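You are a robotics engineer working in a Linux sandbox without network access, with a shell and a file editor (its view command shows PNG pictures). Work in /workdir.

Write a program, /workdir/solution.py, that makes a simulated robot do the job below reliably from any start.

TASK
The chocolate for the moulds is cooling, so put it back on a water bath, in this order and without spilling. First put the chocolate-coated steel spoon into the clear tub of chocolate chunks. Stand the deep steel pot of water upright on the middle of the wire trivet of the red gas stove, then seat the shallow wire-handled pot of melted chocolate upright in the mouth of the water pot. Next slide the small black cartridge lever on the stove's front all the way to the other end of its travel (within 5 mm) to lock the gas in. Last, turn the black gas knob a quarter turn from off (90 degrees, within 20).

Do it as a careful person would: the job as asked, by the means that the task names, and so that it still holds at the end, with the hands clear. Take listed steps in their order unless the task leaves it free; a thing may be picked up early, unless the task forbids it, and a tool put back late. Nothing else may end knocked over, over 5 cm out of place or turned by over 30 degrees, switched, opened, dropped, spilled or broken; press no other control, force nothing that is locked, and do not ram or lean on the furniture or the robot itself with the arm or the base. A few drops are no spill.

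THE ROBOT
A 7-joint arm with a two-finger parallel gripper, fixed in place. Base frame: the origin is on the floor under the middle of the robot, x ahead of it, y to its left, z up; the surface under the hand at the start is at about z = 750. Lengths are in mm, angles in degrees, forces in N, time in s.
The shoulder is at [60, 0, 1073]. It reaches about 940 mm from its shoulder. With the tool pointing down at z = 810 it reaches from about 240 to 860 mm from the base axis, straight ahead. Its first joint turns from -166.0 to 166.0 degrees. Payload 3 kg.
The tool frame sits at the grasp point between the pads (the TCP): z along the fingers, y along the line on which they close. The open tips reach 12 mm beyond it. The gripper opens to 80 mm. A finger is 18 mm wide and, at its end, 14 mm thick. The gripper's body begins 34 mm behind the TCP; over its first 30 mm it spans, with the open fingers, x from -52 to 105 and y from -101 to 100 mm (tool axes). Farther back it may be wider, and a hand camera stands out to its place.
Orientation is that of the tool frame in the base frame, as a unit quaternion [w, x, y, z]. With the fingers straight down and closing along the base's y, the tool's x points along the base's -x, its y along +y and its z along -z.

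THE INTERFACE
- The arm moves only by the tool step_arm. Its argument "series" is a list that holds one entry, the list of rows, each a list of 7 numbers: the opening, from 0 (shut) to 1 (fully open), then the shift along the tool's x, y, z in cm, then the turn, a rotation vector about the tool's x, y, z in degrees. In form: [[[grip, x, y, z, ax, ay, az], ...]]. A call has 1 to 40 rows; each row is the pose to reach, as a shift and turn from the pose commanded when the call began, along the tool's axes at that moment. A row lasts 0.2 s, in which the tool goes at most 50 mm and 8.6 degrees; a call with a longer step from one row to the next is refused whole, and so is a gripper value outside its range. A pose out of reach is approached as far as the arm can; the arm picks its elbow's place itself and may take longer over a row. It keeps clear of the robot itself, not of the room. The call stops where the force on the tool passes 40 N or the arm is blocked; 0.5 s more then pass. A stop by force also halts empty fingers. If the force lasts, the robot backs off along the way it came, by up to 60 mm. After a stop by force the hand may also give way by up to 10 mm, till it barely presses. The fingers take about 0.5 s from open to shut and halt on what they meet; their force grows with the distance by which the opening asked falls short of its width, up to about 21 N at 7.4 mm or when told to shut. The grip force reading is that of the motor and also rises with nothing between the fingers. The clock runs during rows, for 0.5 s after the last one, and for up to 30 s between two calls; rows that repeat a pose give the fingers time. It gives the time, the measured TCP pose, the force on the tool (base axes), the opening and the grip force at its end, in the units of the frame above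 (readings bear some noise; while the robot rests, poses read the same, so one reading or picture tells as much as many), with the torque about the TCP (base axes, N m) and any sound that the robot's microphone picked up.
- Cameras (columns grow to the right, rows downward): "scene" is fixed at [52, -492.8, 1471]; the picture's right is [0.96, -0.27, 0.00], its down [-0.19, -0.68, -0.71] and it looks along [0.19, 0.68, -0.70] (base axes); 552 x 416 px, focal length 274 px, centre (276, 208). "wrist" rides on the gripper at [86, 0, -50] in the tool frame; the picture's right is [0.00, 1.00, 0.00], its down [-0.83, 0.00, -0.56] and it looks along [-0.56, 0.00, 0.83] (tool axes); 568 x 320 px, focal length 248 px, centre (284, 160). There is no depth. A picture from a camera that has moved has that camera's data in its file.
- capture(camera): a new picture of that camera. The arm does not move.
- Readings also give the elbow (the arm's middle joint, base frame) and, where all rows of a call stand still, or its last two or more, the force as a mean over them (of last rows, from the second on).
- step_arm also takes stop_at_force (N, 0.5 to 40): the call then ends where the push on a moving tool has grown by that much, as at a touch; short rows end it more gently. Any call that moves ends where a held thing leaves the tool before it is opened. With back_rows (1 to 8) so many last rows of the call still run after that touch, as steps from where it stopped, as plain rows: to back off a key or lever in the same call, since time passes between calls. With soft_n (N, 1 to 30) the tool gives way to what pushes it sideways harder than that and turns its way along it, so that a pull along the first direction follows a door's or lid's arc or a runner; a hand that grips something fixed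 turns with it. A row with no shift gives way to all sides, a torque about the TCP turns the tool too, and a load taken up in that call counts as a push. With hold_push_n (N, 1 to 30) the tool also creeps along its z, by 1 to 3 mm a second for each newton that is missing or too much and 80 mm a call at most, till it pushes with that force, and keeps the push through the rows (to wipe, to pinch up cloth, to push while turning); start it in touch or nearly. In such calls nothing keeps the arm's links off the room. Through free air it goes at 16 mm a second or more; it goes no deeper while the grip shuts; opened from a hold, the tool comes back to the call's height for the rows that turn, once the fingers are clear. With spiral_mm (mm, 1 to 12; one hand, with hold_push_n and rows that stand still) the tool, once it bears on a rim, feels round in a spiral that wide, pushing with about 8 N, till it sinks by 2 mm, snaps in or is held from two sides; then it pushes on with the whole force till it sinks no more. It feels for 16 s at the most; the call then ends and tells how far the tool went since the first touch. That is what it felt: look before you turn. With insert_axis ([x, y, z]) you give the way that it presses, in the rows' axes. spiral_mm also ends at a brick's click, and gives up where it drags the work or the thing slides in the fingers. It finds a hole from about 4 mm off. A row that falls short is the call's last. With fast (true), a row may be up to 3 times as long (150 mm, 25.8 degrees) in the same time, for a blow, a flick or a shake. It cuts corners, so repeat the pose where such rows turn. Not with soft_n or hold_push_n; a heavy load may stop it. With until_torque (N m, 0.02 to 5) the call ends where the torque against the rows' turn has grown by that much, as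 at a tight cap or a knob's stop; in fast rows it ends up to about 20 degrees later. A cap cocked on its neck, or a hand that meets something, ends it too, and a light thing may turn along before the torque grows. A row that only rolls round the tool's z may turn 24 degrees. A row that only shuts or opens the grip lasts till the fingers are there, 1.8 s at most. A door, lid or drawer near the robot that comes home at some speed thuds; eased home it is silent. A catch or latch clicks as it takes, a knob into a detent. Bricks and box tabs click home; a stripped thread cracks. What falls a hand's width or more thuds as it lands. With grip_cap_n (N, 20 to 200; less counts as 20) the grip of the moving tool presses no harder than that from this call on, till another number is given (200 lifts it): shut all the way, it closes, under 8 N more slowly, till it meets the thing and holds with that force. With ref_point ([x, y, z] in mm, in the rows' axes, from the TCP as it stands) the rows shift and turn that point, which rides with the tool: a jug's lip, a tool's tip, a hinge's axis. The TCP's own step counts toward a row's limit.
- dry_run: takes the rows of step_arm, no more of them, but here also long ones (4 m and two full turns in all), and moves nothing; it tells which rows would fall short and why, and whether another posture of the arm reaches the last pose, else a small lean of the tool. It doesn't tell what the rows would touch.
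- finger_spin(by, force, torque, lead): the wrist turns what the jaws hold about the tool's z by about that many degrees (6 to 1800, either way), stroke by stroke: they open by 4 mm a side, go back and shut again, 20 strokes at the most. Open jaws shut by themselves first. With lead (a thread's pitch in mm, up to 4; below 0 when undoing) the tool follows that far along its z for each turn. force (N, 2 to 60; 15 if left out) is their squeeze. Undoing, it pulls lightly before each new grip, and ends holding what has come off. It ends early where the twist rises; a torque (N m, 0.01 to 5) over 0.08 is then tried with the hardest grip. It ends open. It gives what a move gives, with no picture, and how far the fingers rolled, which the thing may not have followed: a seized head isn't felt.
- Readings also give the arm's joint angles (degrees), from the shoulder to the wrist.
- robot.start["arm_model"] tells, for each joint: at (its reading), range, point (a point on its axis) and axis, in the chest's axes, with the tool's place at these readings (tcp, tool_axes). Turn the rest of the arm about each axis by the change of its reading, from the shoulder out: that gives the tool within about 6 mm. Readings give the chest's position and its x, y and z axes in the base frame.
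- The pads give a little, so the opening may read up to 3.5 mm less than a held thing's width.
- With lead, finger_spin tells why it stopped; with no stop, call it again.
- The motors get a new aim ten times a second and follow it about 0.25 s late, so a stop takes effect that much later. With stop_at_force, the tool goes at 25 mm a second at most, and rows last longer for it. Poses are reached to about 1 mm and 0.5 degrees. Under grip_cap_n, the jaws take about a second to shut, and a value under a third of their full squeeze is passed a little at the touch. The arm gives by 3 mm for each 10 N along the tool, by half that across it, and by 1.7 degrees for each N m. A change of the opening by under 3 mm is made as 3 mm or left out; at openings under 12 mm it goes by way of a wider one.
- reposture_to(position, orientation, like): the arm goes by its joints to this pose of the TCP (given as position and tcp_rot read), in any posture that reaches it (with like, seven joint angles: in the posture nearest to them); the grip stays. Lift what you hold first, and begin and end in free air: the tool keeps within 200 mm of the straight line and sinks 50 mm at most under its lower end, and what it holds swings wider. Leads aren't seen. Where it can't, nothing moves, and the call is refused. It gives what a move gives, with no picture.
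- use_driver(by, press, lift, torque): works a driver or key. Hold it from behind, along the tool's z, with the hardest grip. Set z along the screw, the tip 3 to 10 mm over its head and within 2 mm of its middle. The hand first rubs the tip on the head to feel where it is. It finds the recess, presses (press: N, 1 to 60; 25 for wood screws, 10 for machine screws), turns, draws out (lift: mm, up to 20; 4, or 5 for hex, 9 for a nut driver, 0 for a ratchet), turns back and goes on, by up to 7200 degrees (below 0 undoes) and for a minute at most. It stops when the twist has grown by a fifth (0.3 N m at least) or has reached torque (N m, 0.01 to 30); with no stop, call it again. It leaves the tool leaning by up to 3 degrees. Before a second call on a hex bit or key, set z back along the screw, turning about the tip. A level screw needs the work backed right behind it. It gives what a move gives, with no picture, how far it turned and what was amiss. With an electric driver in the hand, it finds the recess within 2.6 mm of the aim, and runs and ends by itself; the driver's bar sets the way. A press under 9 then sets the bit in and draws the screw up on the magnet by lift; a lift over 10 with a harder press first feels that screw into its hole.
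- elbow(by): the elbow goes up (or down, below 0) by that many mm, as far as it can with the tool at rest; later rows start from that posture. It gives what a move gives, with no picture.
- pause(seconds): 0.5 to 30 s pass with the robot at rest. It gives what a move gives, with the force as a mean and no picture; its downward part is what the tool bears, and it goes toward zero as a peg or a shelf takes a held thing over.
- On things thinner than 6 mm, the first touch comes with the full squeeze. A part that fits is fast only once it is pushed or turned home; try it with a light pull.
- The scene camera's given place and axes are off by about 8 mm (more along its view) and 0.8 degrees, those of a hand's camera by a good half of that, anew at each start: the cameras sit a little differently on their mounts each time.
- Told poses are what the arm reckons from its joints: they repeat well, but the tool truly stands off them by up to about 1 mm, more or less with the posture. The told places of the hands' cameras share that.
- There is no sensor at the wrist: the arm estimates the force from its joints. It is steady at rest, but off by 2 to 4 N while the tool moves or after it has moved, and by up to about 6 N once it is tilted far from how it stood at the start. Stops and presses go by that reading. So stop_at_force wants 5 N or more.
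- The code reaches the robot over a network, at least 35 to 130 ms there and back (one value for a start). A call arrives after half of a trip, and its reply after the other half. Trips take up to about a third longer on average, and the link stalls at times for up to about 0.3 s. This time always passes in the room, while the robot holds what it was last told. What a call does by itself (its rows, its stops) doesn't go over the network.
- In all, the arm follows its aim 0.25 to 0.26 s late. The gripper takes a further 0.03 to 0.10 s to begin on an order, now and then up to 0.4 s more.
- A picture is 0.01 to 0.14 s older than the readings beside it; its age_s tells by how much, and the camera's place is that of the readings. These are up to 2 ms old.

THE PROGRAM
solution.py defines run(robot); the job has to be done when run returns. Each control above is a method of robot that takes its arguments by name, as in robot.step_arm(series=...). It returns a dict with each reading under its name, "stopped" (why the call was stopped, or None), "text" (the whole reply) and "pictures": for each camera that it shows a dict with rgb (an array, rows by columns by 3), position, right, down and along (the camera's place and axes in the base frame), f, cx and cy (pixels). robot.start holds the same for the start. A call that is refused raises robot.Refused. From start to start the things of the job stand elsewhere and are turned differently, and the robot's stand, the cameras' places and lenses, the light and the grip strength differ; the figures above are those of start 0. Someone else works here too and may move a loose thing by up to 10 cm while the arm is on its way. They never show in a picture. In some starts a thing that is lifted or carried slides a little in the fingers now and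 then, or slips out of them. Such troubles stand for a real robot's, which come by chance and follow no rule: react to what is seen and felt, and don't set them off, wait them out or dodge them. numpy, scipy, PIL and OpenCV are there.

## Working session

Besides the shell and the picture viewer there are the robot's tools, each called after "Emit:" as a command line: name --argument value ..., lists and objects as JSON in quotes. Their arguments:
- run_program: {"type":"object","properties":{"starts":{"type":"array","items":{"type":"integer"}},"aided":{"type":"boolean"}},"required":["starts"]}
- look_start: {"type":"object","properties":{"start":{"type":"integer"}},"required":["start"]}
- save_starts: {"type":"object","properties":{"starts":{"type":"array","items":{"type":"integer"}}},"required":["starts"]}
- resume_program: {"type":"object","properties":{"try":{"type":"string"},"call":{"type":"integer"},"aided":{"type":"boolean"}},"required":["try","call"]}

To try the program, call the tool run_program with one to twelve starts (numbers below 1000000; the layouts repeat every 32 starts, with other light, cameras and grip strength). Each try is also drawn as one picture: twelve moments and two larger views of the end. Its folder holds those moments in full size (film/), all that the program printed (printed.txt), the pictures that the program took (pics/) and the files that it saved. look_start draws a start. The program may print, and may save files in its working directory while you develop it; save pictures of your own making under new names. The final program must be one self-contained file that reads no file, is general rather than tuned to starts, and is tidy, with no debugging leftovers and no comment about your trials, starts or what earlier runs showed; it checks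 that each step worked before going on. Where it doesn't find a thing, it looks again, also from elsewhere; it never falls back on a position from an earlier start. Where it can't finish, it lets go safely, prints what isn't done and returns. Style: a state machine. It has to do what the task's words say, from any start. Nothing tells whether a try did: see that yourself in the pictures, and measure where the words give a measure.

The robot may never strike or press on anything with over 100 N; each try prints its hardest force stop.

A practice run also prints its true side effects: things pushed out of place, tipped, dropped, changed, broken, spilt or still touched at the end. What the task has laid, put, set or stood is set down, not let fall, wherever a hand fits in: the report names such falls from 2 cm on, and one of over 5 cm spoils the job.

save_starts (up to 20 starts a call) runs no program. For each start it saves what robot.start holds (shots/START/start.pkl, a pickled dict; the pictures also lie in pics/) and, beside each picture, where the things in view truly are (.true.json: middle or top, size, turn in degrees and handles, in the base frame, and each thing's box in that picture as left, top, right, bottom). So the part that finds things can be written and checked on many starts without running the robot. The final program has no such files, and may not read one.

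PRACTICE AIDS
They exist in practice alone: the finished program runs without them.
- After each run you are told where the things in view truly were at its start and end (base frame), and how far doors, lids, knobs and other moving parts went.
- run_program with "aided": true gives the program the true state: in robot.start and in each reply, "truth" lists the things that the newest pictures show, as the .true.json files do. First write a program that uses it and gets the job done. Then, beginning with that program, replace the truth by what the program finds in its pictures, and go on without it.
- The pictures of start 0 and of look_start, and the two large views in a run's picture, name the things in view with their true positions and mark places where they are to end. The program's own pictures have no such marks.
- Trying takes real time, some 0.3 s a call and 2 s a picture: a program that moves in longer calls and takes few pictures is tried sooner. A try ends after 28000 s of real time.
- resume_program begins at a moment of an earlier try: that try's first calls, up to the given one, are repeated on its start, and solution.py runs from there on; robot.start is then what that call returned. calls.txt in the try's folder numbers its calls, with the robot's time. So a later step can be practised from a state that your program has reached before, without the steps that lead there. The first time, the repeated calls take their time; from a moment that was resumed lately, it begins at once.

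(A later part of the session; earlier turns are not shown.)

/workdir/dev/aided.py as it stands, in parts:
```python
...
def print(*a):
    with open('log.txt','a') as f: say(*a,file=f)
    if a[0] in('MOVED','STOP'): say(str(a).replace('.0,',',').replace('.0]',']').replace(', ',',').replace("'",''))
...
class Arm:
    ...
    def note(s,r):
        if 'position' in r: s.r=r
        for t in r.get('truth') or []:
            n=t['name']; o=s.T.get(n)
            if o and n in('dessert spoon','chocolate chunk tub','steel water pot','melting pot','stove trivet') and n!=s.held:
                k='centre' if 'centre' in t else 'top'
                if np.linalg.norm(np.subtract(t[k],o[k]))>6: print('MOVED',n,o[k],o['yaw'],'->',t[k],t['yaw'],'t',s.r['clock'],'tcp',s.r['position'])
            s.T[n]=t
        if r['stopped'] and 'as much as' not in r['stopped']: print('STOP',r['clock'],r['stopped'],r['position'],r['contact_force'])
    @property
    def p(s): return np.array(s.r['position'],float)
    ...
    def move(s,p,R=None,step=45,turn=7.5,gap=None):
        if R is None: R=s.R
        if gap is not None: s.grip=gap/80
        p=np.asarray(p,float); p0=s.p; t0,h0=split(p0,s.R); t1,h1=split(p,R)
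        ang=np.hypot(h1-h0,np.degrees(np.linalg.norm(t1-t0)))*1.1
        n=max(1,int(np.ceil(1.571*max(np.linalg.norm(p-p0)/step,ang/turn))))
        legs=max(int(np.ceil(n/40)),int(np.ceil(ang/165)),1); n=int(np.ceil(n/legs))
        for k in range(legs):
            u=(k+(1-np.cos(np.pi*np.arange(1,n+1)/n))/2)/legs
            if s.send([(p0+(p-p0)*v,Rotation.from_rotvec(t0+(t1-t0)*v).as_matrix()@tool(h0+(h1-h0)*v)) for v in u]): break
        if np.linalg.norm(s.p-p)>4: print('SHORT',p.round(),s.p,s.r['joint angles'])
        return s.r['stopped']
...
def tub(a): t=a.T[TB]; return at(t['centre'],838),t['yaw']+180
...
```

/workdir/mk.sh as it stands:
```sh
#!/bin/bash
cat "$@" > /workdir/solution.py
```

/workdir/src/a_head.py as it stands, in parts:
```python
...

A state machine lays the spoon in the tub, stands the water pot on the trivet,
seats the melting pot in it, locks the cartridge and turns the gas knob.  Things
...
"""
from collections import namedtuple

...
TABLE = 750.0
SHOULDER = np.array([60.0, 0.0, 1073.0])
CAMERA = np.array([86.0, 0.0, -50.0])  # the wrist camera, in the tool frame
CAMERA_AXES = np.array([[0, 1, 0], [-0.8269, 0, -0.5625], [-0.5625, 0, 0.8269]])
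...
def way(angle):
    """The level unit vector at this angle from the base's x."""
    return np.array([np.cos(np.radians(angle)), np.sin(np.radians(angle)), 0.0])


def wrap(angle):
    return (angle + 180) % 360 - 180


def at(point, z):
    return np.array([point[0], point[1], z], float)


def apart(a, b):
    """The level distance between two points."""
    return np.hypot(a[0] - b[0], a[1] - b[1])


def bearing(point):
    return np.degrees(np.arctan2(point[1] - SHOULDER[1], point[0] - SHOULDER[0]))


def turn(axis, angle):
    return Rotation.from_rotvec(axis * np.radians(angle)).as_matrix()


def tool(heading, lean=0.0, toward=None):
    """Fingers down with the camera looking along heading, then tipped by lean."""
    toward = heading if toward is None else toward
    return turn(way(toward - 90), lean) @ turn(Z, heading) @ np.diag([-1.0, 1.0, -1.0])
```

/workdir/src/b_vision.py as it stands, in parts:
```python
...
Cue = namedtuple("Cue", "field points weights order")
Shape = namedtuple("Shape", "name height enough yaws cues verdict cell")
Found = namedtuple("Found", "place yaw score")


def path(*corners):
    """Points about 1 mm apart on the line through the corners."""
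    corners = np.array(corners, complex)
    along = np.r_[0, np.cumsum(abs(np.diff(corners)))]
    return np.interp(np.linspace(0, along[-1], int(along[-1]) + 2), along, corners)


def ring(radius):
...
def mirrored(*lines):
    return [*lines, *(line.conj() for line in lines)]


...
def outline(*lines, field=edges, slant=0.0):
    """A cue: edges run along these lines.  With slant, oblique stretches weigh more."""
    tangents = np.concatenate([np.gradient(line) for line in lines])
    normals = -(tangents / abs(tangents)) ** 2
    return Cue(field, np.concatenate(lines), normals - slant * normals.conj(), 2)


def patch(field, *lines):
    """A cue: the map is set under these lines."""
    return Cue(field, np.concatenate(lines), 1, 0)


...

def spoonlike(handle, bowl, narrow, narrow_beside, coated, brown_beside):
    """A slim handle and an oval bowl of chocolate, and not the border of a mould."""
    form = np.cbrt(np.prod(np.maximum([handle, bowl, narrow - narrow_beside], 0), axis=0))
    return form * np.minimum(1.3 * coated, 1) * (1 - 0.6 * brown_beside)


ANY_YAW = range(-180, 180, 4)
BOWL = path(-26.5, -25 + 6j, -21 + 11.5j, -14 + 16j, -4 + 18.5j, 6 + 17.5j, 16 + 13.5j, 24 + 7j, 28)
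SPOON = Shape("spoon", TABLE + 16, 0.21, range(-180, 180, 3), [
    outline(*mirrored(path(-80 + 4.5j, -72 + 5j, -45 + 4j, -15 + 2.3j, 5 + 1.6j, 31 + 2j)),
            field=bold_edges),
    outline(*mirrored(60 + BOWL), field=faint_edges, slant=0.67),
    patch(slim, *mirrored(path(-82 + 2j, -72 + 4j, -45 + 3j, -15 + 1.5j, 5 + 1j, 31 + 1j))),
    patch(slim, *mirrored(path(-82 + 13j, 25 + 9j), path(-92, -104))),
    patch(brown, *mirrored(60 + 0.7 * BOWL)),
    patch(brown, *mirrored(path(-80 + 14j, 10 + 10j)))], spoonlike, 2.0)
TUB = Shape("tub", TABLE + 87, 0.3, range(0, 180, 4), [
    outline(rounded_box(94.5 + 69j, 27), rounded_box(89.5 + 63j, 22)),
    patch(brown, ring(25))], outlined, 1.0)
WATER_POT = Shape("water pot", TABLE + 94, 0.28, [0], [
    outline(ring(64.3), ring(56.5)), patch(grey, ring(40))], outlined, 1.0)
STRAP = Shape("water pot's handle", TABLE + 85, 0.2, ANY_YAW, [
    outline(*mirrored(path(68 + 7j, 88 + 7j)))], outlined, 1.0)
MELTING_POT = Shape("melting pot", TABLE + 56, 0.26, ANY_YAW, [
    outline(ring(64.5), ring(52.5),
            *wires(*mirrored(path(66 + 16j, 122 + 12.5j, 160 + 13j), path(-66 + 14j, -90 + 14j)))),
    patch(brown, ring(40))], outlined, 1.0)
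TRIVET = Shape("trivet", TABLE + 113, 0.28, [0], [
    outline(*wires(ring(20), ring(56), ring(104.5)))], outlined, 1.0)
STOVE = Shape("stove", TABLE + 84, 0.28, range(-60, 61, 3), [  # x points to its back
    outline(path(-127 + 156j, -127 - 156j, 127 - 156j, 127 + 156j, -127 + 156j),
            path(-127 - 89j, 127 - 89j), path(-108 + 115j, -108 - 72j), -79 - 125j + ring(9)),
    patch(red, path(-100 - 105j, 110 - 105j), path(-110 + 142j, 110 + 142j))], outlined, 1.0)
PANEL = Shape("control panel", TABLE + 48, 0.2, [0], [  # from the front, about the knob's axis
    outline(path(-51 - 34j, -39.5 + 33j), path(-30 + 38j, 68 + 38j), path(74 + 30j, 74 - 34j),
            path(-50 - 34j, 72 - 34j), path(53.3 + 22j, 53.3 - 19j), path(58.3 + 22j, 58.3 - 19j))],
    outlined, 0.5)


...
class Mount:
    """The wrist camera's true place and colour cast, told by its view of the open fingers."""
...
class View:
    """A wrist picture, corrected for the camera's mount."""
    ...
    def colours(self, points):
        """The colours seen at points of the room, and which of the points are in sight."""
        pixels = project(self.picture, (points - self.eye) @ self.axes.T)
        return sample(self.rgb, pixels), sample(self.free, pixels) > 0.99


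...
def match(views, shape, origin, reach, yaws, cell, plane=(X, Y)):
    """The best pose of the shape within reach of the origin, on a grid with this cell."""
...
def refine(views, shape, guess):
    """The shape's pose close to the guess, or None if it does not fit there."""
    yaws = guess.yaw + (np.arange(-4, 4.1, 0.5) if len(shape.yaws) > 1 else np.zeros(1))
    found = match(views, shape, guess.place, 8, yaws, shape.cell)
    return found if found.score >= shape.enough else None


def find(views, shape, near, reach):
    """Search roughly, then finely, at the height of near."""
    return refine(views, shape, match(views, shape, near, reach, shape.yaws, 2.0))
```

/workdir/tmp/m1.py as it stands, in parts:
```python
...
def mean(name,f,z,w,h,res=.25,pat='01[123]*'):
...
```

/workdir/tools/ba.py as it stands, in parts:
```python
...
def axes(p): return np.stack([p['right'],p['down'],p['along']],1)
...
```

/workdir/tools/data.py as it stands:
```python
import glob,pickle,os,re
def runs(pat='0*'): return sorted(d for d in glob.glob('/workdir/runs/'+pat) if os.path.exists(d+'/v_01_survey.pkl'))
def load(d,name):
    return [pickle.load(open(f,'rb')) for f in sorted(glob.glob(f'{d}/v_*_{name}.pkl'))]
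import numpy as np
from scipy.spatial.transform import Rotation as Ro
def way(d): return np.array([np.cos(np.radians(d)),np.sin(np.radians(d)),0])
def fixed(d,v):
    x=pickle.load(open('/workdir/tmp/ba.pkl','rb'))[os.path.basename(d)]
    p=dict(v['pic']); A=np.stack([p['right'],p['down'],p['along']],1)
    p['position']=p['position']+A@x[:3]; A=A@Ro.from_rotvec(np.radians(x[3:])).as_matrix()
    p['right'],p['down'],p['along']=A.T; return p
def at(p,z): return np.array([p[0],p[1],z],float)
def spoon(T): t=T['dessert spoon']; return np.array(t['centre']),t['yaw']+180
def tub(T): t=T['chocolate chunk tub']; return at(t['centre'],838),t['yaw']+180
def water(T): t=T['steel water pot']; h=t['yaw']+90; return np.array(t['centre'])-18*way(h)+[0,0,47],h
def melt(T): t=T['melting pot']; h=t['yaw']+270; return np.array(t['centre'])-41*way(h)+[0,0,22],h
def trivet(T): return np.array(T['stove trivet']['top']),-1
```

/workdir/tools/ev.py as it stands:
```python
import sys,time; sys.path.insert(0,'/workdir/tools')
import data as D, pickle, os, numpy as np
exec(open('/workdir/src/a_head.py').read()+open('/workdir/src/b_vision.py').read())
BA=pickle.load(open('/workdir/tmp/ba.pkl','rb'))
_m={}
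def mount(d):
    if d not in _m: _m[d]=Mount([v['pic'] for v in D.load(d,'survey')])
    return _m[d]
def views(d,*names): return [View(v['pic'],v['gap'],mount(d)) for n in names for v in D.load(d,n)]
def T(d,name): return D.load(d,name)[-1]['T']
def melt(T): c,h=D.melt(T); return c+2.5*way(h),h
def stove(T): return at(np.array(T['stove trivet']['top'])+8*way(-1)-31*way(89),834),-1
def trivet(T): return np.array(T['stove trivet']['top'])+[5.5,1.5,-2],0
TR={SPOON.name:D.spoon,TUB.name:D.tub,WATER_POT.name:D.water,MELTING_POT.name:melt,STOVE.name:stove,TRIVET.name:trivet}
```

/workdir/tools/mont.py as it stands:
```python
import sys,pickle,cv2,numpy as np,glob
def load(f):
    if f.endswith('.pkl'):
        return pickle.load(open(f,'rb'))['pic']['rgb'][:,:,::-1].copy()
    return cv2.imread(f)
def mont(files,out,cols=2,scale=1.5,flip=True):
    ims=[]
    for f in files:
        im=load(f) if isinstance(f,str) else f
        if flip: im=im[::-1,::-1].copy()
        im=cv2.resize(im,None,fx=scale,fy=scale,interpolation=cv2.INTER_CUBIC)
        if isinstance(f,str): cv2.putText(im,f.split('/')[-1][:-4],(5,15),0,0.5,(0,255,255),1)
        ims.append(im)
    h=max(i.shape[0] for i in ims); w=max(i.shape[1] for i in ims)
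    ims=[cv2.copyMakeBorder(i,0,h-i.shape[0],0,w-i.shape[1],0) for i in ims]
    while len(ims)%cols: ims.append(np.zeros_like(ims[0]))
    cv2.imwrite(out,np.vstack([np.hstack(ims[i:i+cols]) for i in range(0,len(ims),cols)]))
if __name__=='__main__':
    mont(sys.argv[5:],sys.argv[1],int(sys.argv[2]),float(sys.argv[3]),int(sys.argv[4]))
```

```bash
cd /workdir && cat > tmp/t9.py <<'E'
exec(open('tools/ev.py').read())
from mont import mont
np.set_printoptions(linewidth=220,suppress=True,precision=2)
RUNS=[d for d in D.runs('01[123]*') if '311' not in d]
ims=[];L=[]
for d in RUNS:
    st=find(views(d,'trivet'),STOVE,stove(T(d,'trivet'))[0]+[3,4,0],30); k=np.array(T(d,'panel')['gas knob']['pivot'])
    back=way(st.yaw); right=way(st.yaw-90)
    row=[(k-st.place)@back,(k-st.place)@right]
    guess=at(st.place-136*back+79*right,798)
    for n in('panel','panel_locked','panel_done'):
        V=views(d,n)
        f=match(V,PANEL,guess,12,[0],.5,(right,Z)); row+=[(f.place-k)@right,(f.place-k)[2],f.score]
        v=np.arange(26,-24,-1.); rgb,_=V[0].colours(f.place+56*right+v[:,None]*Z); rr=(rgb[0,:,0]-rgb[0,:,1])/(rgb[0].sum(1)+10)
        a=np.arange(-180,180,3); p=np.exp(1j*np.radians(a))[:,None]*path(11,17)
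        rgb,_=V[0].colours(f.place-24.5*back-p.real[...,None]*right+p.imag[...,None]*Z); b=rgb.min(2).min(1)
        b2=rgb.min(2).mean(1)
        row+=[rr[(v>14)&(v<22)].mean(),rr[(v>-18)&(v<-11)].mean(),a[b2.argmax()],b2.max()/b2[abs(wrap(a-a[b2.argmax()]))>25].max()]
        if d in RUNS[::5]:
            s=np.arange(-60,90,.5);g=f.place+s[None,:,None]*right-(s[:200,None,None]+10)*Z
            ims.append(np.clip(V[0].colours(g)[0]*2,0,255).astype(np.uint8)[:,:,::-1].copy())
    L.append(row)
L=np.array(L); print(L.mean(0)); print(L.std(0)); print(L.min(0)); print(L.max(0))
mont(ims,'tmp/m.png',6,1.0,0)
E
python3 tmp/t9.py
```

```text
[-135.3    79.08   -0.03    0.47    0.67   -0.04    0.55   -1.5     1.76   -0.13    0.38    0.66    0.63    0.04   -1.35    1.78   -0.28    0.38    0.65    0.63    0.03   90.3     3.14]
[1.18 1.86 0.54 0.54 0.05 0.01 0.04 1.77 0.16 0.61 0.54 0.04 0.05 0.03 2.41 0.19 0.6  0.57 0.05 0.04 0.03 2.49 0.35]
[-137.45   75.25   -0.94   -0.5     0.59   -0.05    0.45   -6.      1.45   -1.44   -0.5     0.53    0.56   -0.02   -6.      1.48   -1.94   -0.5     0.56    0.51   -0.01   87.      2.54]
[-133.1    82.22    1.06    1.5     0.73   -0.02    0.61    0.      2.17    1.25    1.      0.71    0.73    0.08    3.      2.27    0.75    1.5     0.75    0.69    0.1    96.      3.81]
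```

```bash
cd /workdir && python3 - <<'E'
s=open('src/b_vision.py').read()
s=s.replace('''Shape = namedtuple("Shape", "name height enough yaws cues verdict cell")
Found = namedtuple("Found", "place yaw score")
''','''Found = namedtuple("Found", "place yaw score")


class Shape:
    """The cues of a thing, the verdict that joins their scores, and the score that is enough."""

    def __init__(self, name, height, enough, yaws, cues, verdict=None, cell=1.0):
        self.name, self.height, self.enough, self.yaws = name, height, enough, yaws
        self.cues, self.verdict, self.cell = cues, verdict or outlined, cell
''')
s=s.replace('''def spoonlike(''','''def tablike(left, right, end, steel):
    return np.sqrt(np.maximum(left, 0) * np.maximum(right, 0)) * (1 + end) * (1 + 2 * steel) / 6


def spoonlike(''')
s=s.replace('''STRAP = Shape("water pot's handle", TABLE + 85, 0.2, ANY_YAW, [
    outline(*mirrored(path(68 + 7j, 88 + 7j)))], outlined, 1.0)''','''STRAP = Shape("water pot's handle", TABLE + 85, 0.0, ANY_YAW, [
    outline(path(70 + 7j, 84 + 7j)), outline(path(70 - 7j, 84 - 7j)),
    outline(path(86 + 5j, 86 - 5j)), patch(grey, path(72, 82))], tablike)''')
s=s.replace('], outlined, 1.0)','])').replace('''],
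    outlined, 0.5)''','''],
    cell=0.5)''').replace('spoonlike, 2.0)','spoonlike, cell=2.0)')
s=s.replace('TABLE + 94, 0.28','TABLE + 94, 0.4').replace('TABLE + 48, 0.2,','TABLE + 48, 0.35,').replace('TABLE + 16, 0.21','TABLE + 16, 0.22')
open('src/b_vision.py','w').write(s)
h=open('src/a_head.py').read()
h=h.replace('from collections import namedtuple','from collections import Counter, namedtuple')
open('src/a_head.py','w').write(h)
E
cat > src/c_arm.py <<'E'


# --------------------------------------------------------------------- arm

WRIST = 207.0  # from the TCP back to the wrist's centre
REACH = 695.0  # the longest stretch that leaves the elbow well bent
CLEAR = TABLE + 265  # a TCP height at which the empty hand passes over everything


class Setback(Exception):
    """A step has not worked."""


def stretch(position, rotation):
    """How far upper arm and forearm have to span for this pose."""
    span = position - WRIST * rotation[:, 2] - SHOULDER
    along = span @ rotation[:, 2]
    return np.hypot(along, np.linalg.norm(span - along * rotation[:, 2]) - 88)


def tucked(position, rotation):
    """The position, drawn toward the robot until it is within reach."""
    return position - max(stretch(position, rotation) - REACH, 0) * 1.1 * way(bearing(position))


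def viewpoint(target, distance, heading, lean):
    """A pose that points the camera at the target, more obliquely if that is far away."""
    for lean in range(lean, 31, 2):
        rotation = tool(heading, lean)
        position = target - rotation @ (CAMERA + distance * CAMERA_AXES[2])
        if stretch(position, rotation) < REACH:
            break
    return tucked(position, rotation), rotation


def split(position, rotation):
    """An orientation as a tilt and a heading that suits the range of the last joint."""
    axis = np.cross(-Z, rotation[:, 2])
    sine = np.linalg.norm(axis)
    tilt = axis * np.arctan2(sine, -rotation[2, 2]) / max(sine, 1e-9)
    ahead = -Rotation.from_rotvec(-tilt).apply(rotation[:, 0])
    middle = bearing(position - WRIST * rotation[:, 2]) + 45
    return tilt, middle + wrap(np.degrees(np.arctan2(ahead[1], ahead[0])) - middle)


class Arm:
    """Smooth moves and guarded moves to poses of the base frame."""

    def __init__(self, robot):
        self.robot = robot
        self.read(robot.start)
        self.opening = self.gap

    def read(self, reply):
        w, *xyz = reply["tcp_rot"]
        self.position = np.array(reply["position"], float)
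        self.rotation = Rotation.from_quat([*xyz, w]).as_matrix()
        self.gap = reply["finger_gap"]

    def send(self, poses, **guard):
        """Run one row to each pose.  True if the guard ended them."""
        rows = [[float(value) for value in (
            min(self.opening / 80, 1), *(position - self.position) @ self.rotation / 10,
            *np.degrees(Rotation.from_matrix(self.rotation.T @ rotation).as_rotvec()))]
            for position, rotation in poses]
        try:
            reply = self.robot.step_arm(series=[rows], **guard)
        except self.robot.Refused as refusal:
            raise Setback(f"a move was refused: {refusal}") from refusal
        self.read(reply)
        if reply["stopped"] and not guard:
            raise Setback(f"a move was stopped: {reply['stopped']}")
        return bool(reply["stopped"])

    def move(self, position, rotation=None, pace=45):
        """Glide to a pose in rows of at most pace mm."""
        rotation = self.rotation if rotation is None else rotation
        for _ in range(2):
            self.glide(position, rotation, pace)
            if np.linalg.norm(self.position - position) < 3:
                return
        if np.linalg.norm(self.position - position) > 10:
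            raise Setback("a pose is out of reach")

    def glide(self, position, rotation, pace):
        start, (tilt, heading) = self.position, split(self.position, self.rotation)
        last_tilt, last_heading = split(position, rotation)
        angle = 1.1 * np.hypot(last_heading - heading, np.degrees(np.linalg.norm(last_tilt - tilt)))
        count = np.pi / 2 * max(np.linalg.norm(position - start) / pace, angle / min(pace / 5, 7.5), 1)
        calls = int(max(count / 40, angle / 165)) + 1
        ease = (1 - np.cos(np.linspace(0, np.pi, int(count / calls) + 2)[1:])) / 2
        for call in range(calls):
            self.send([(start + share * (position - start),
                        Rotation.from_rotvec(tilt + share * (last_tilt - tilt)).as_matrix()
                        @ tool(heading + share * (last_heading - heading)))
                       for share in (call + ease) / calls])

    def rise(self, level, pace=45):
        if self.position[2] < level - 5:
            self.move(tucked(at(self.position, level), self.rotation), pace=pace)

    def travel(self, position, rotation, level=CLEAR, pace=45):
        """Move to a pose; any long way is covered no lower than level."""
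        if apart(position, self.position) > 150:
            self.rise(level, pace)
            if position[2] < level - 5:
                self.move(tucked(at(position, level), rotation), rotation, pace)
        self.move(position, rotation, pace)

    def feel(self, position, force, pace=3):
        """Go straight toward the position, as far as a touch.  True if there was one."""
        count = min(int(np.linalg.norm(position - self.position) / pace) + 1, 40)
        steps = np.linspace(self.position, position, count + 1)[1:]
        return self.send([(step, self.rotation) for step in steps], stop_at_force=force)

    def jaws(self, opening):
        self.opening = opening
        self.send([(self.position, self.rotation)] * 5)

    def picture(self):
        return self.robot.capture(camera="wrist")["pictures"]["wrist"]
E
cat > src/d_job.py <<'E'


# ------------------------------------------------------------------ grasps

Grasp = namedtuple("Grasp", "shape position rotation opening widths level")

ON_TRIVET = TRIVET.height + 96  # the height of the water pot's rim when it stands there
SEATED = ON_TRIVET + 10  # and that of the melting pot's rim in it
BULK = {STOVE: (127, 156), TUB: (95, 69), WATER_POT: (65, 65), MELTING_POT: (65, 65)}  # half sizes
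PALM = np.array([(x, y, -34) for x in (-31, 0, 31) for y in range(-99, 100, 9)]
                + [(100, y, -46) for y in (-25, 25)])


def room(position, rotation, seen):
    """The least distance from the hand's body to the bulky things."""
    points, distances = position + PALM @ rotation.T, []
    for shape, half in BULK.items():
        local = (points - seen[shape].place) @ turn(Z, seen[shape].yaw)
        distances.append(np.c_[abs(local[:, :2]) - half, local[:, 2]].max(1).min())
    return min(distances)


def spoon_grasp(spoon, seen):
    """Pinch the handle near its neck, leaning aside no more than the neighbours demand."""
    grasps = []
    for lean in (0, 14, -14, 28, -28):
        rotation = tool(spoon.yaw, lean, spoon.yaw - 90)
        tip = 12 * -rotation[2, 2] + 27 * abs(rotation[2, 1])  # how far the lower finger hangs
        position = at(spoon.place - 20 * way(spoon.yaw) - 3 * rotation[:, 2], TABLE + 1.2 + tip)
        grasps.append(Grasp(SPOON, position, rotation, 26, (0.8, 13), TABLE + 195))
    return max(grasps, key=lambda grasp: min(room(grasp.position, grasp.rotation, seen), 10))


def spoon_release(tub):
    """The pose that lays the spoon aslant on the chunks, with the hand clear of the far side."""
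    across = bearing(tub.place) + (tub.yaw - bearing(tub.place)) % 180
    heading = across - 21
    position = tub.place - 6 * way(across - 90) - 18 * way(heading) + 11 * Z
    for extra in range(0, 21, 2):
        rotation = turn(way(bearing(position) - 90), extra) @ tool(heading, 28, heading - 90)
        if stretch(position + 20 * Z, rotation) < REACH:
            break
    return position, rotation


def water_pot_grasp(pot):
    """Pinch the wall a quarter turn from the handle, on the side that is easier to reach."""
    side = min((pot.yaw + 90, pot.yaw - 90),
               key=lambda angle: abs(apart(pot.place + 57.5 * way(angle), SHOULDER) - 520))
    heading = min((side + 90, side - 90), key=lambda angle: abs(wrap(angle - bearing(pot.place))))
    return Grasp(WATER_POT, pot.place + 57.5 * way(side) - 20 * Z, tool(heading), 44, (2.5, 9),
                 max(ON_TRIVET, pot.place[2]) + 20)


def melting_pot_grasp(pot):
    """Pinch both wires of the handle close to the rim."""
    rotation = tool(pot.yaw, 36, pot.yaw + 180)
    position = pot.place + 81.5 * way(pot.yaw) + 2 * rotation[:, 2]
    return Grasp(MELTING_POT, position, rotation, 62, (30, 41), SEATED + 76)


# --------------------------------------------------------------------- job

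class Job:
    """What is known of the room, and the work of each state."""

    def __init__(self, robot):
        self.arm = Arm(robot)
        self.mount = None
        self.seen = {}  # the last known pose of each shape
        self.grasp = None  # how the thing in the hand was taken
        self.rounds = 0
        self.tub_view = None  # the pose and the view of the last look into the tub
        self.knob = None

    # ---- looking

    def look(self):
        return View(self.arm.picture(), self.arm.gap, self.mount)

    def go(self, position, rotation):
        """Travel, gently and at the carrying height if something is held."""
        if self.grasp:
            self.arm.travel(position, rotation, self.grasp.level, 22)
            self.check_grip()
        else:
            self.arm.travel(position, rotation)

    def look_round(self, *shapes):
        """Search the whole table from above, each time from other places."""
        swing, pictures = (0, 12, -12)[self.rounds % 3], []
        self.rounds += 1
        if not self.grasp:
            self.arm.opening = 80
        for angle, radius, lean in ((15, 290, -10), (-35, 290, -10),
                                    (-25, 500, -6), (0, 500, -6), (25, 500, -6)):
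            self.go(at(SHOULDER + radius * way(angle + swing), TABLE + 400), tool(angle + swing, lean))
            pictures.append(self.arm.picture())
        if not self.seen:
            self.mount = Mount(pictures)
        views = [View(picture, self.arm.gap, self.mount) for picture in pictures]
        for shape in shapes:
            self.seen[shape] = match(views, shape, np.array([600, 0, shape.height]), 650, shape.yaws, 2.0)

    def inspect(self, shape, near):
        """Look for a thing near a place from two sides, and from a third if it is not right there."""
        views = []
        if not self.grasp:
            self.arm.opening = 80
        for swing in (-22, 22, 0):
            pose = viewpoint(near, 250, bearing(near) + swing, -16)
            self.go(*pose)
            views.append(self.look())
            found = find(views, shape, near, 130) if len(views) > 1 else None
            if found and apart(found.place, near) < 15:
                break
        if found and shape is WATER_POT:
            found = found._replace(yaw=match(views, STRAP, found.place - 9 * Z, 2, STRAP.yaws, 1.0).yaw)
        if found and shape is TUB:
            self.tub_view = pose, views[-1]
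        if found:
            self.seen[shape] = found
        return found

    def locate(self, shape):
        """Find a thing where it was last seen, or else anywhere on the table."""
        if not self.inspect(shape, self.seen[shape].place):
            self.look_round(shape)
            if not self.inspect(shape, self.seen[shape].place):
                raise Setback(f"the {shape.name} is not to be seen")
        return self.seen[shape]

    def approach(self, shape, hover):
        """Hover over a thing and make sure from there that it has not been moved."""
        for _ in range(3):
            known = self.seen[shape]
            self.go(*hover(known))
            found = refine([self.look()], shape, known)
            if found and apart(found.place, known.place) < 7:
                self.seen[shape] = found
                return found
            self.locate(shape)
        raise Setback(f"the {shape.name} is not where it seemed to be")

    # ---- handling

    def check_grip(self):
        if self.arm.gap < 0.8:
            raise Setback(f"the {self.grasp.shape.name} has slipped out")

    def take(self, grasp):
        arm, name = self.arm, grasp.shape.name
        arm.opening = grasp.opening
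        arm.move(grasp.position + 65 * Z, grasp.rotation, 25)
        self.lower(grasp.position, 8, 6, f"something is in the way of the {name}")
        arm.jaws(0)
        if not grasp.widths[0] < arm.gap < grasp.widths[1]:
            raise Setback(f"the fingers missed the {name}")
        self.grasp = grasp
        arm.move(arm.position + 30 * Z, pace=6)
        arm.rise(grasp.level, 18)
        self.check_grip()

    def lower(self, position, force, slack, complaint):
        """Feel down to the position; a touch more than slack above it is a setback."""
        for _ in range(2):
            touched = self.arm.feel(position, force)
            if self.grasp:
                self.check_grip()
            if self.arm.position[2] < position[2] + slack:
                return touched
            self.arm.move(self.arm.position + 8 * Z)
        raise Setback(complaint)

    def set_down(self, position):
        """Lower the pot in the hand until it stands, which it should near this TCP position."""
        name = self.grasp.shape.name
        if not self.lower(position - 10 * Z, 6, 28, f"something is in the way of the {name}"):
            raise Setback(f"there is nothing under the {name}")
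        self.let_go()

    def let_go(self):
        self.arm.jaws(self.grasp.opening)
        self.grasp = None
        self.arm.rise(self.arm.position[2] + 65, 12)

    def recover(self):
        """After a setback: put back what is held, and bring the hand clear."""
        arm, grasp = self.arm, self.grasp
        if grasp and arm.gap >= 0.8:
            arm.rise(grasp.level, 18)
            self.go(grasp.position + 40 * Z, grasp.rotation)
            arm.feel(grasp.position - 5 * Z, 6)
            self.let_go()
        else:
            if grasp:
                below = at(arm.position, grasp.shape.height)
                self.seen[grasp.shape] = self.seen[grasp.shape]._replace(place=below)
            self.grasp = None
            arm.jaws(min(arm.gap + 20, 80))
            arm.move(arm.position - 40 * arm.rotation[:, 2], pace=12)
        arm.rise(CLEAR)

    # ---- states

    def survey(self):
        self.seen = {}
        self.look_round(STOVE, TRIVET, TUB, SPOON, MELTING_POT, WATER_POT)
        if self.mount.contrast < 0.15:
            raise Setback("the camera could not be set by the fingers")
        self.locate(STOVE)
        self.locate(TUB)

    def take_spoon(self):
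        self.locate(SPOON)
        spoon = self.approach(SPOON, lambda spoon: viewpoint(spoon.place, 205, spoon.yaw, -16))
        grasp = spoon_grasp(spoon, self.seen)
        if room(grasp.position, grasp.rotation, self.seen) < -5:
            raise Setback("there is no room for the hand at the spoon")
        self.take(grasp)

    def lay_spoon(self):
        def hover(tub):
            position, rotation = spoon_release(tub)
            return tucked(position + 100 * Z + 30 * rotation[:, 0], rotation), rotation

        position, rotation = spoon_release(self.approach(TUB, hover))
        self.arm.move(position + 40 * Z, rotation, 20)
        self.lower(position - 5 * Z, 5, 20, "something is in the way in the tub")
        self.seen[SPOON] = self.seen[SPOON]._replace(place=at(position, SPOON.height))
        self.let_go()

    def check_spoon(self):
        """The spoon is in if the inside of the tub looks otherwise than before."""
        (pose, before), tub = self.tub_view, self.seen[TUB]
        self.arm.opening = 80
        self.go(*pose)
        after = self.look()
        inside = np.mgrid[-80:81, -55:56, -15:-14].reshape(3, 161, 111).T @ turn(Z, tub.yaw).T
        if change(before, after, tub.place + inside) < 0.02:
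            raise Setback("the spoon is not in the tub")

    def take_water_pot(self):
        self.locate(TRIVET)
        self.locate(WATER_POT)
        pot = self.approach(WATER_POT, lambda pot: viewpoint(pot.place, 170, bearing(pot.place), 0))
        self.take(water_pot_grasp(pot))

    def stand_water_pot(self):
        """Set it down with the hand on its near side; the lean makes up for the grip's give."""
        middle, grasp = self.seen[TRIVET].place, self.grasp
        away = bearing(middle)
        side = np.sign((grasp.position - self.seen[WATER_POT].place) @ grasp.rotation[:, 1])
        position = at(middle - 54 * way(away), ON_TRIVET - 20)
        self.go(position + 40 * Z, tool(away + 90 * side, 4, away))
        self.set_down(position)

    def check_water_pot(self):
        middle = at(self.seen[TRIVET].place, ON_TRIVET)
        pot = self.inspect(WATER_POT, middle)
        if not pot or apart(pot.place, middle) > 12:
            raise Setback("the water pot is not on the middle of the trivet")

    def take_melting_pot(self):
        def hover(pot):
            grasp = melting_pot_grasp(pot)
            return grasp.position + 100 * Z, grasp.rotation

        self.locate(MELTING_POT)
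        self.take(melting_pot_grasp(self.approach(MELTING_POT, hover)))

    def seat_melting_pot(self):
        """Seat it with its handle away from the controls, after a look at how it hangs."""
        seat = Found(at(self.seen[WATER_POT].place, SEATED), self.seen[STOVE].yaw + 151, 0)
        usual = melting_pot_grasp(seat)
        self.go(at(usual.position, usual.level), usual.rotation)
        view, expected = self.look(), self.arm.position + seat.place - usual.position
        rim = max((match([view], MELTING_POT, expected - sag * Z, 16, [seat.yaw], 1.0)
                   for sag in range(-6, 21, 2)), key=lambda found: found.score)
        if rim.score < 0.15:
            raise Setback("the melting pot hangs askew in the fingers")
        position = at(self.arm.position + seat.place - rim.place, usual.position[2])
        self.arm.move(at(position, usual.level), usual.rotation, 10)
        self.set_down(position)

    def check_melting_pot(self):
        middle = at(self.seen[WATER_POT].place, SEATED)
        pot = self.inspect(MELTING_POT, middle)
        if not pot or apart(pot.place, middle) > 10:
            raise Setback("the melting pot does not sit in the water pot")

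    def face_panel(self):
        """Look at the stove's front, and note where the knob's axis meets it."""
        for _ in range(2):
            stove = self.seen[STOVE]
            back, right = way(stove.yaw), way(stove.yaw - 90)
            guess = at(stove.place - 135.5 * back + 79 * right, PANEL.height)
            self.arm.opening = 80
            self.go(guess - 70 * back + 28 * right + 58 * Z, tool(stove.yaw, 35))
            view = self.look()
            found = match([view], PANEL, guess, 12, PANEL.yaws, PANEL.cell, (right, Z))
            if found.score >= PANEL.enough:
                return Panel(view, at(found.place, PANEL.height), back, right)
            self.arm.rise(CLEAR)
            self.locate(STOVE)
        raise Setback("the control panel is not to be seen")

    def lock_cartridge(self):
        """Press the lever down with the shut fingers."""
        arm, panel = self.arm, self.face_panel()
        if panel.locked():
            return
        arm.opening = 0
        arm.move(panel.point(56, 52, 20))
        arm.feel(panel.point(56, 9, 20), 14, 4)
        arm.feel(panel.point(56, 2, 20), 8, 1)
        arm.move(panel.point(56, 50, 24))
        if not self.face_panel().locked():
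            raise Setback("the lever is not at the end of its travel")

    def turn_knob(self):
        """Sweep the knob's ridge round with the right finger, then pinch it upright."""
        arm, panel, opening = self.arm, self.face_panel(), 56
        if not panel.locked():
            raise Setback("the lever has not stayed down")
        if abs(panel.knob_angle() - 90) < 10:
            return
        sweep = (13 + 4.5j) * np.exp(-1j * np.radians(np.arange(0, 81, 8))) - opening / 2 + 15j
        stroke = [panel.point(tip.real, tip.imag, 27) for tip in (*(sweep[0] + [10j, 5j]), *sweep)]
        arm.opening = opening
        arm.move(stroke[0] + 10 * Z)
        if arm.send([(point, arm.rotation) for point in stroke], stop_at_force=15):
            raise Setback("the knob does not turn")
        arm.move(panel.point(0, 2, 27), pace=5)
        arm.jaws(0)
        arm.jaws(40)
        arm.move(panel.point(0, 40, 60))
        if abs(self.face_panel().knob_angle() - 90) > 12:
            raise Setback("the knob is not at a quarter turn")

    def withdraw(self):
        self.arm.move(self.arm.position - 100 * way(self.seen[STOVE].yaw) + 150 * Z)


# ----------------------------------------------------------- state machine

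GOALS = ("the spoon in the tub", "the water pot on the trivet", "the melting pot in the water pot",
         "the cartridge locked", "the gas knob turned", "the hand drawn back")
State = namedtuple("State", "done on_success on_setback")  # done: how many goals are reached
STATES = {
    Job.survey: State(0, Job.take_spoon, Job.survey),
    Job.take_spoon: State(0, Job.lay_spoon, Job.take_spoon),
    Job.lay_spoon: State(0, Job.check_spoon, Job.check_spoon),
    Job.check_spoon: State(0, Job.take_water_pot, Job.take_spoon),
    Job.take_water_pot: State(1, Job.stand_water_pot, Job.take_water_pot),
    Job.stand_water_pot: State(1, Job.check_water_pot, Job.check_water_pot),
    Job.check_water_pot: State(1, Job.take_melting_pot, Job.take_water_pot),
    Job.take_melting_pot: State(2, Job.seat_melting_pot, Job.take_melting_pot),
    Job.seat_melting_pot: State(2, Job.check_melting_pot, Job.check_melting_pot),
    Job.check_melting_pot: State(2, Job.lock_cartridge, Job.take_melting_pot),
    Job.lock_cartridge: State(3, Job.turn_knob, Job.lock_cartridge),
    Job.turn_knob: State(4, Job.withdraw, Job.lock_cartridge),
    Job.withdraw: State(5, None, None),
}
MOST_VISITS = 5


def run(robot):
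    job, state, visits = Job(robot), Job.survey, Counter()
    while state and visits[state] < MOST_VISITS:
        visits[state] += 1
        try:
            state(job)
            state = STATES[state].on_success
        except Setback as setback:
            print(f"{state.__name__}: {setback}")
            if not recovered(job):
                break
            state = STATES[state].on_setback
    print(f"Not done: {', '.join(GOALS[STATES[state].done:])}." if state else "Done.")


def recovered(job):
    for _ in range(3):
        try:
            job.recover()
            return True
        except Setback as setback:
            print(f"recover: {setback}")
    return False
E
cat >> src/b_vision.py <<'E'


def change(before, after, points):
    """The share of these points that look otherwise in a second view from the same pose."""
    (old, old_seen), (new, new_seen) = before.colours(points), after.colours(points)
    seen = old_seen & new_seen
    ratio = cv2.GaussianBlur(np.log((new + 25) / (old + 25)).mean(2), (0, 0), 1.5)[seen]
    return np.mean(abs(ratio - np.median(ratio)) > 0.2) if seen.any() else 0.0


class Panel(namedtuple("Panel", "view axis back right")):
    """A view of the stove's controls, with the place of the knob's axis and the stove's axes."""

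    def point(self, right, up, out=0.0):
        return self.axis + np.multiply.outer(right, self.right) + np.multiply.outer(up, Z) - out * self.back

    def locked(self):
        """The lever is down if its red slot shows at the top and is hidden at the bottom."""
        rgb = self.view.colours(self.point(56, np.array([np.arange(15, 22), np.arange(-18, -11)])))[0]
        top, bottom = ((rgb[..., 0] - rgb[..., 1]) / (rgb.sum(2) + 10)).mean(1)
        return top > 0.3 > bottom

    def knob_angle(self):
        """How far the white mark on the knob's ridge is turned from OFF."""
        angles = np.arange(-90, 270, 3)
        marks = -np.exp(-1j * np.radians(angles))[:, None] * path(11, 17)
        rgb = self.view.colours(self.point(marks.real, marks.imag, 24.5))[0]
        return angles[rgb.min(2).mean(1).argmax()]
E
python3 - <<'E'
s=open('/workdir/src/b_vision.py').read()
s=s.replace('''    yaws = guess.yaw + (np.arange(-4, 4.1, 0.5) if len(shape.yaws) > 1 else np.zeros(1))
''','''    yaws = guess.yaw + (np.arange(-4, 4.1, 0.5) if len(shape.yaws) > 1 else np.zeros(1))
''')
open('/workdir/src/b_vision.py','w').write(s)
E
ls shots/0 shots/0/pics; python3 -c "
import json;print(json.load(open('/workdir/shots/0/pics/000_scene.true.json')))" | cut -c1-1500
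```

```text
shots/0:
pics
start.pkl

shots/0/pics:
000_scene.json
000_scene.png
000_scene.true.json
000_wrist.json
000_wrist.png
000_wrist.true.json
{'time_s': 0.0, 'things': [{'name': 'dessert spoon', 'centre': [628.0, 99.0, 764.0], 'size': [175.0, 37.0, 16.0], 'yaw': -89.0, 'tilt': 1, 'foot_top_z': [755.0, 774.0], 'box': [375, 190, 405, 223]}, {'name': 'chocolate chunk tub', 'centre': [844.0, 346.0, 794.0], 'size': [190.0, 138.0, 88.0], 'yaw': -84.0, 'tilt': 0, 'foot_top_z': [750.0, 838.0], 'box': [382, 131, 434, 173]}, {'name': 'steel water pot', 'centre': [349.0, -246.0, 797.0], 'size': [117.0, 153.0, 94.0], 'yaw': 167.0, 'tilt': 0, 'foot_top_z': [750.0, 844.0], 'box': [345, 271, 402, 341]}, {'name': 'stove trivet', 'top': [806.0, 1.0, 865.0], 'size': [130.0, 130.0], 'yaw': -90.0}, {'name': 'melting pot', 'centre': [588.0, 393.0, 784.0], 'size': [131.0, 268.0, 69.0], 'yaw': -100.0, 'tilt': 0, 'foot_top_z': [750.0, 819.0], 'box': [315, 145, 377, 169]}, {'name': 'water bath', 'top': [353.0, -228.0, 790.0], 'size': [80.0, 80.0], 'yaw': -171.0}, {'name': 'cartridge lever', 'centre': [669.0, -163.0, 818.0], 'handles': [[664.0, -163.0, 818.0]], 'moves': 'slides', 'axis': [0.0, 0.0, -1.0], 'now': 0.0, 'shut_open': [0.0, 34.0], 'box': [453, 246, 463, 253]}, {'name': 'gas knob', 'centre': [669.0, -107.0, 798.0], 'handles': [[660.0, -107.0, 798.0]], 'moves': 'turns', 'axis': [1.0, -0.02, 0.0], 'pivot': [678.0, -107.0, 798.0], 'now': 0.0, 'shut_open': [0.0, 170.0], 'box': [434, 232, 451, 246]}, {'name': 'filled mould', 'centre': [589.0, 225.0, 753.0], 'size': [107.0, 224.0, 7.0], 'yaw': 2.0, 'tilt': 0, 'foot_top_z': [750.0, 757.
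```

```bash
cd /workdir && cat > dev/wrap.py <<'E'


# ======================= development wrapper =======================
import pickle, time, builtins
def _log(*a):
    with open('log.txt','a') as f: builtins.print(' '.join(map(str,a)).replace('.0,',',').replace('.0]',']').replace(', ',','),file=f)
_T={}; _N=[0]; _J=[None]; _ST=['']
_KEY={'spoon':'dessert spoon','tub':'chocolate chunk tub','water pot':'steel water pot','melting pot':'melting pot'}
class _Robot:
    def __init__(s,r): s.r=r; s.start=r.start; s.Refused=r.Refused; s.note(r.start); s.last=r.start
    def note(s,r):
        for t in r.get('truth') or []:
            n=t['name']; o=_T.get(n); g=_J[0] and _J[0].grasp
            if o and n in _KEY.values() and not(g and _KEY[g.shape.name]==n) and np.linalg.norm(np.subtract(t['centre'],o['centre']))>12 and _ST[0][:3] not in('lay','sta','sea'):
                _log('MOVED',n,o['centre'],o['yaw'],'->',t['centre'],t['yaw'])
            _T[n]=t
    def step_arm(s,series,**kw):
        r=s.r.step_arm(series=series,**kw); s.note(r); s.last=r; g=_J[0].grasp; o=g and _T.get(_KEY[g.shape.name])
        _log('  step',len(series[0]),kw.get('stop_at_force',''),'t',r['clock'],r['position'],'f',r['contact_force'],'gap',r['finger_gap'],'q',[round(x) for x in r['joint angles']],(r['stopped'] or '')[:70],o and (o['centre'],o['yaw'],o['tilt']) or '')
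        return r
    def capture(s,camera):
        r=s.r.capture(camera=camera); s.note(r); _N[0]+=1; a=_J[0].arm
        pickle.dump(dict(pic=r['pictures']['wrist'],T=dict(_T),p=a.position,R=a.rotation,gap=a.gap),open(f'v_{_N[0]:02d}_{_ST[0]}.pkl','wb'))
        _log('  pic',_N[0]); return r
def _spy(name):
    f=globals()[name]
    def g(*a,**k):
        r=f(*a,**k)
        if name=='match':
            if a[1] is MELTING_POT and a[3]==16 or a[5]!=2.0 or a[1] is SPOON or a[3]>200: _log('    match',a[1].name,len(a[0]),'reach',a[3],r.place.round(1).tolist(),r.yaw,'%.2f'%r.score)
        else: _log('   ',name,np.round(r,3))
        return r
    globals()[name]=g
for _n in('match','change','room'): _spy(_n)
def _wrap_state(f):
    def g(job):
        _J[0]=job; _ST[0]=f.__name__; _log('==',f.__name__)
        try: return f(job)
        except Setback as e: _log('SETBACK',e); raise
    g.__name__=f.__name__; return g
_W={f:_wrap_state(f) for f in STATES}; _W[None]=None
STATES={_W[f]:State(s.done,_W[s.on_success],_W[s.on_setback]) for f,s in STATES.items()}
Job.survey=_W[Job.survey]
_run=run
def run(robot):
    _run(_Robot(robot))
E
cat > tmp/t10.py <<'E'
import json,glob
exec(''.join(open(f).read() for f in sorted(glob.glob('src/*.py'))))
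W={}
def note(k,p,R,n):
    s=stretch(p,R); t,h=split(p,R); q7=bearing(p-207*R[:,2])-h
    W.setdefault(k,[]).append((s,q7,p[2],np.degrees(np.linalg.norm(t)),apart(p,SHOULDER)))
for n in range(32):
    T={t['name']:t for f in glob.glob(f'shots/{n}/pics/*.true.json') for t in json.load(open(f))['things']}
    site=np.array(T['stove trivet']['top']); sh=site-[806,1,865]
    seen={STOVE:Found(at(site+8*way(-1)-31*way(89),834),-1,1),TRIVET:Found(site+[5.5,1.5,-2],0,1),TUB:Found(np.array([844,346,837])+sh,96,1),SPOON:Found(np.array([629.5,98,766])+sh,92,1),MELTING_POT:Found(np.array([626,386,806])+sh,170,1)}
    if 'steel water pot' in T:
        t=T['steel water pot']; h=t['yaw']+90; seen[WATER_POT]=Found(np.array(t['centre'])-18*way(h)+[0,0,47],h,1)
    else: print('no pot',n); continue
    for s,f in list(seen.items())+[(STRAP,Found(at(site,959),0,0)),(PANEL,Found(at(site,969),0,0))]:
        for sw in(-22,22): note('view '+s.name,*viewpoint(f.place,250,bearing(f.place)+sw,-16),n)
    note('sp hover',*viewpoint(seen[SPOON].place,205,92,-16),n)
    g=spoon_grasp(seen[SPOON],seen); note('sp grasp',g.position,g.rotation,n); W.setdefault('room',[]).append((room(g.position,g.rotation,seen),0,0,0,0))
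    p,R=spoon_release(seen[TUB]); note('release',p,R,n); note('release+100',p+100*Z+30*R[:,0],R,n); note('release+65',p+65*Z,R,n)
    w=seen[WATER_POT]; note('wp hover',*viewpoint(w.place,170,bearing(w.place),0),n); g=water_pot_grasp(w); note('wp grasp',g.position,g.rotation,n)
    m=seen[TRIVET].place; aw=bearing(m); side=np.sign((g.position-w.place)@g.rotation[:,1]); p=at(m-54*way(aw),939); note('wp set',p+40*Z,tool(aw+90*side,4,aw),n); note('wp set+65',p+65*Z,tool(aw+90*side,4,aw),n)
    g=melting_pot_grasp(seen[MELTING_POT]); note('mp grasp',g.position,g.rotation,n); note('mp up',at(g.position,1045),g.rotation,n)
    g=melting_pot_grasp(Found(at(m,969),150,0)); note('mp seat',at(g.position,1045),g.rotation,n)
    k=at(seen[STOVE].place-135.5*way(-1)+79*way(-91),798); note('lever',k+[-20,-56,2],tool(-1,35),n)
    print(sh[:2].astype(int).tolist(),end='')
print()
np.set_printoptions(suppress=True)
for k,L in W.items(): L=np.array(L); print(f'{k:24s}',L.min(0).round(),L.max(0).round())
E
python3 tmp/t10.py
```

```text
[0, 0][0, -100][0, 0][0, 50][50, -50][0, 0][0, 0][50, -50][0, -50][0, 0][50, -250][0, 0][50, -50][0, -200][0, 0][50, -50][0, -300][0, -100][0, 0][0, 50][0, 0][0, 0][0, -200][0, 0][0, 0][0, -100][0, -300][50, -250][0, -50][0, -300][0, 0][0, -300]
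view stove               [683. -25. 984.   2. 729.] [694.  25. 998.  10. 786.]
view trivet              [ 684.  -24. 1016.    0.  723.] [ 695.   24. 1027.   10.  779.]
view tub                 [683. -26. 979.   2. 745.] [694.  26. 997.  12. 806.]
view spoon               [535. -20. 932.  16. 561.] [603.  20. 932.  16. 629.]
view melting pot         [545. -21. 972.  16. 564.] [685.  21. 972.  16. 706.]
view water pot           [ 293.  -20. 1010.   16.  278.] [ 578.   20. 1010.   16.  588.]
view water pot's handle  [ 684.  -25. 1107.    2.  707.] [ 695.   25. 1121.    8.  764.]
view control panel       [ 683.  -25. 1117.    0.  706.] [ 693.   25. 1129.    8.  764.]
sp hover                 [ 481. -106.  889.   16.  569.] [539. -72. 889.  16. 637.]
sp grasp                 [ 425. -118.  774.   28.  569.] [496. -77. 774.  28. 642.]
room                     [9. 0. 0. 0. 0.] [9. 0. 0. 0. 0.]
release                  [608. -71. 848.  28. 774.] [697. -43. 848.  35. 869.]
release+100              [594. -73. 946.  28. 766.] [671. -45. 948.  35. 853.]
release+65               [603. -71. 913.  28. 774.] [692. -43. 913.  35. 869.]
wp hover                 [201.  -0. 935.   0. 277.] [503.   0. 935.   0. 587.]
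wp grasp                 [223. -90. 824.   0. 307.] [482.  83. 824.   0. 568.]
wp set                   [605. -90. 979.   4. 698.] [691.  90. 979.   4. 785.]
wp set+65                [ 610.  -90. 1004.    4.  698.] [ 695.   90. 1004.    4.  785.]
mp grasp                 [ 343. -152.  804.   36.  497.] [ 527. -118.  804.   36.  663.]
mp up                    [ 325. -152. 1045.   36.  497.] [ 526. -118. 1045.   36.  663.]
mp seat                  [ 510. -169. 1045.   36.  682.] [ 578. -135. 1045.   36.  761.]
lever                    [445. -43. 800.  35. 607.] [607. -12. 800.  35. 767.]
```

```bash
cd /workdir && ./mk.sh src/*.py dev/wrap.py && python3 -c "import solution" && wc -l solution.py
```

```text
910 solution.py
```

Emit:
run_program --starts '[2001]' --aided true

```text
start 2001: the program ran to its end; ended at 243 s after 112 calls; force stops 0; side effects: none; picture: runs/014_start2001/film.png
truly, at the start (base frame, mm): dessert spoon middle [628.0, -1.0, 764.0], turned -89.0 degrees; chocolate chunk tub middle [844.0, 246.0, 794.0], turned -84.0 degrees; steel water pot middle [332.0, 60.0, 797.0], turned 108.0 degrees; stove trivet top [806.0, -99.0, 865.0], turned -90.0 degrees; melting pot middle [588.0, 293.0, 784.0], turned -100.0 degrees; water bath top [350.0, 66.0, 790.0], turned 130.0 degrees; cartridge lever middle [669.0, -263.0, 818.0], slid to 0.0 (shut 0.0, open 34.0); gas knob middle [669.0, -207.0, 798.0], turned to 0.0 degrees (shut 0.0, open 170.0); filled mould middle [589.0, 125.0, 753.0], turned 2.0 degrees; wire trivet middle [812.0, -91.0, 853.0], turned -90.0 degrees; pointed chocolate chunk middle [801.0, 257.0, 834.0], turned -85.0 degrees; filled mould middle [727.0, 234.0, 753.0], turned 4.0 degrees;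 chopping board middle [608.0, -175.0, 754.0], turned -93.0 degrees
truly, at the end (base frame, mm): dessert spoon middle [836.0, 248.0, 825.0], turned -93.0 degrees; chocolate chunk tub middle [844.0, 245.0, 794.0], turned -85.0 degrees; steel water pot middle [815.0, -77.0, 912.0], turned -11.0 degrees; stove trivet top [806.0, -99.0, 865.0], turned -90.0 degrees; melting pot middle [776.0, -74.0, 946.0], turned -120.0 degrees; cartridge lever middle [669.0, -263.0, 784.0], slid to 34.0 (shut 0.0, open 34.0); gas knob middle [669.0, -207.0, 798.0], turned to 90.3 degrees (shut 0.0, open 170.0); chopping board middle [608.0, -175.0, 754.0], turned -93.0 degrees; cartridge cover middle [816.0, -260.0, 832.0], turned to -0.0 degrees (shut 0.0, open 100.0); foil wrapper middle [668.0, -427.0, 751.0], its own corners [[619.0, -419.0, 751.0], [647.0, -472.0, 751.0], [717.0, -435.0, 750.0], [689.0, -382.0, 751.0]], 100% lying open; wire trivet middle [812.0, -90.0, 853.0], turned -90.0 degrees; foil wrapper middle [671.0, -433.0, 751.0], its own corners [[621.0, -437.0, 751.0], [661.0, -482.0, 751.0], [721.0, -429.0, 751.0], [681.0, -384.0, 751.0]], 100% lying open; foil wrapper middle [674.0, -435.0, 751.0], its own corners [[624.0, -433.0, 751.0], [658.0, -482.0, 751.0], [724.0, -437.0, 751.0], [690.0, -388.0, 751.0]], 100% lying open; portable gas stove middle [810.0, -127.0, 806.0], turned -91.0 degrees; label sheet middle [703.0, -466.0, 750.0], its own corners [[501.0, -322.0, 750.0], [507.0, -619.0, 751.0], [905.0, -610.0, 750.0], [899.0, -313.0, 750.0]], 100% lying open; filled mould middle [589.0, 125.0, 753.0], turned 2.0 degrees
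truly, parts that move: cartridge lever slides from 0 (shut) to 34 (open) mm: 0 at the start, 0 to 34 on the way, 34 at the end; gas knob turns from 0 (shut) to 170 (open) degrees: 0 at the start, 0 to 90.3 on the way, 90.3 at the end; cartridge cover turns from 0 (shut) to 100 (open) degrees: -0 at the start, -0 to -0 on the way, -0 at the end
Done.
```

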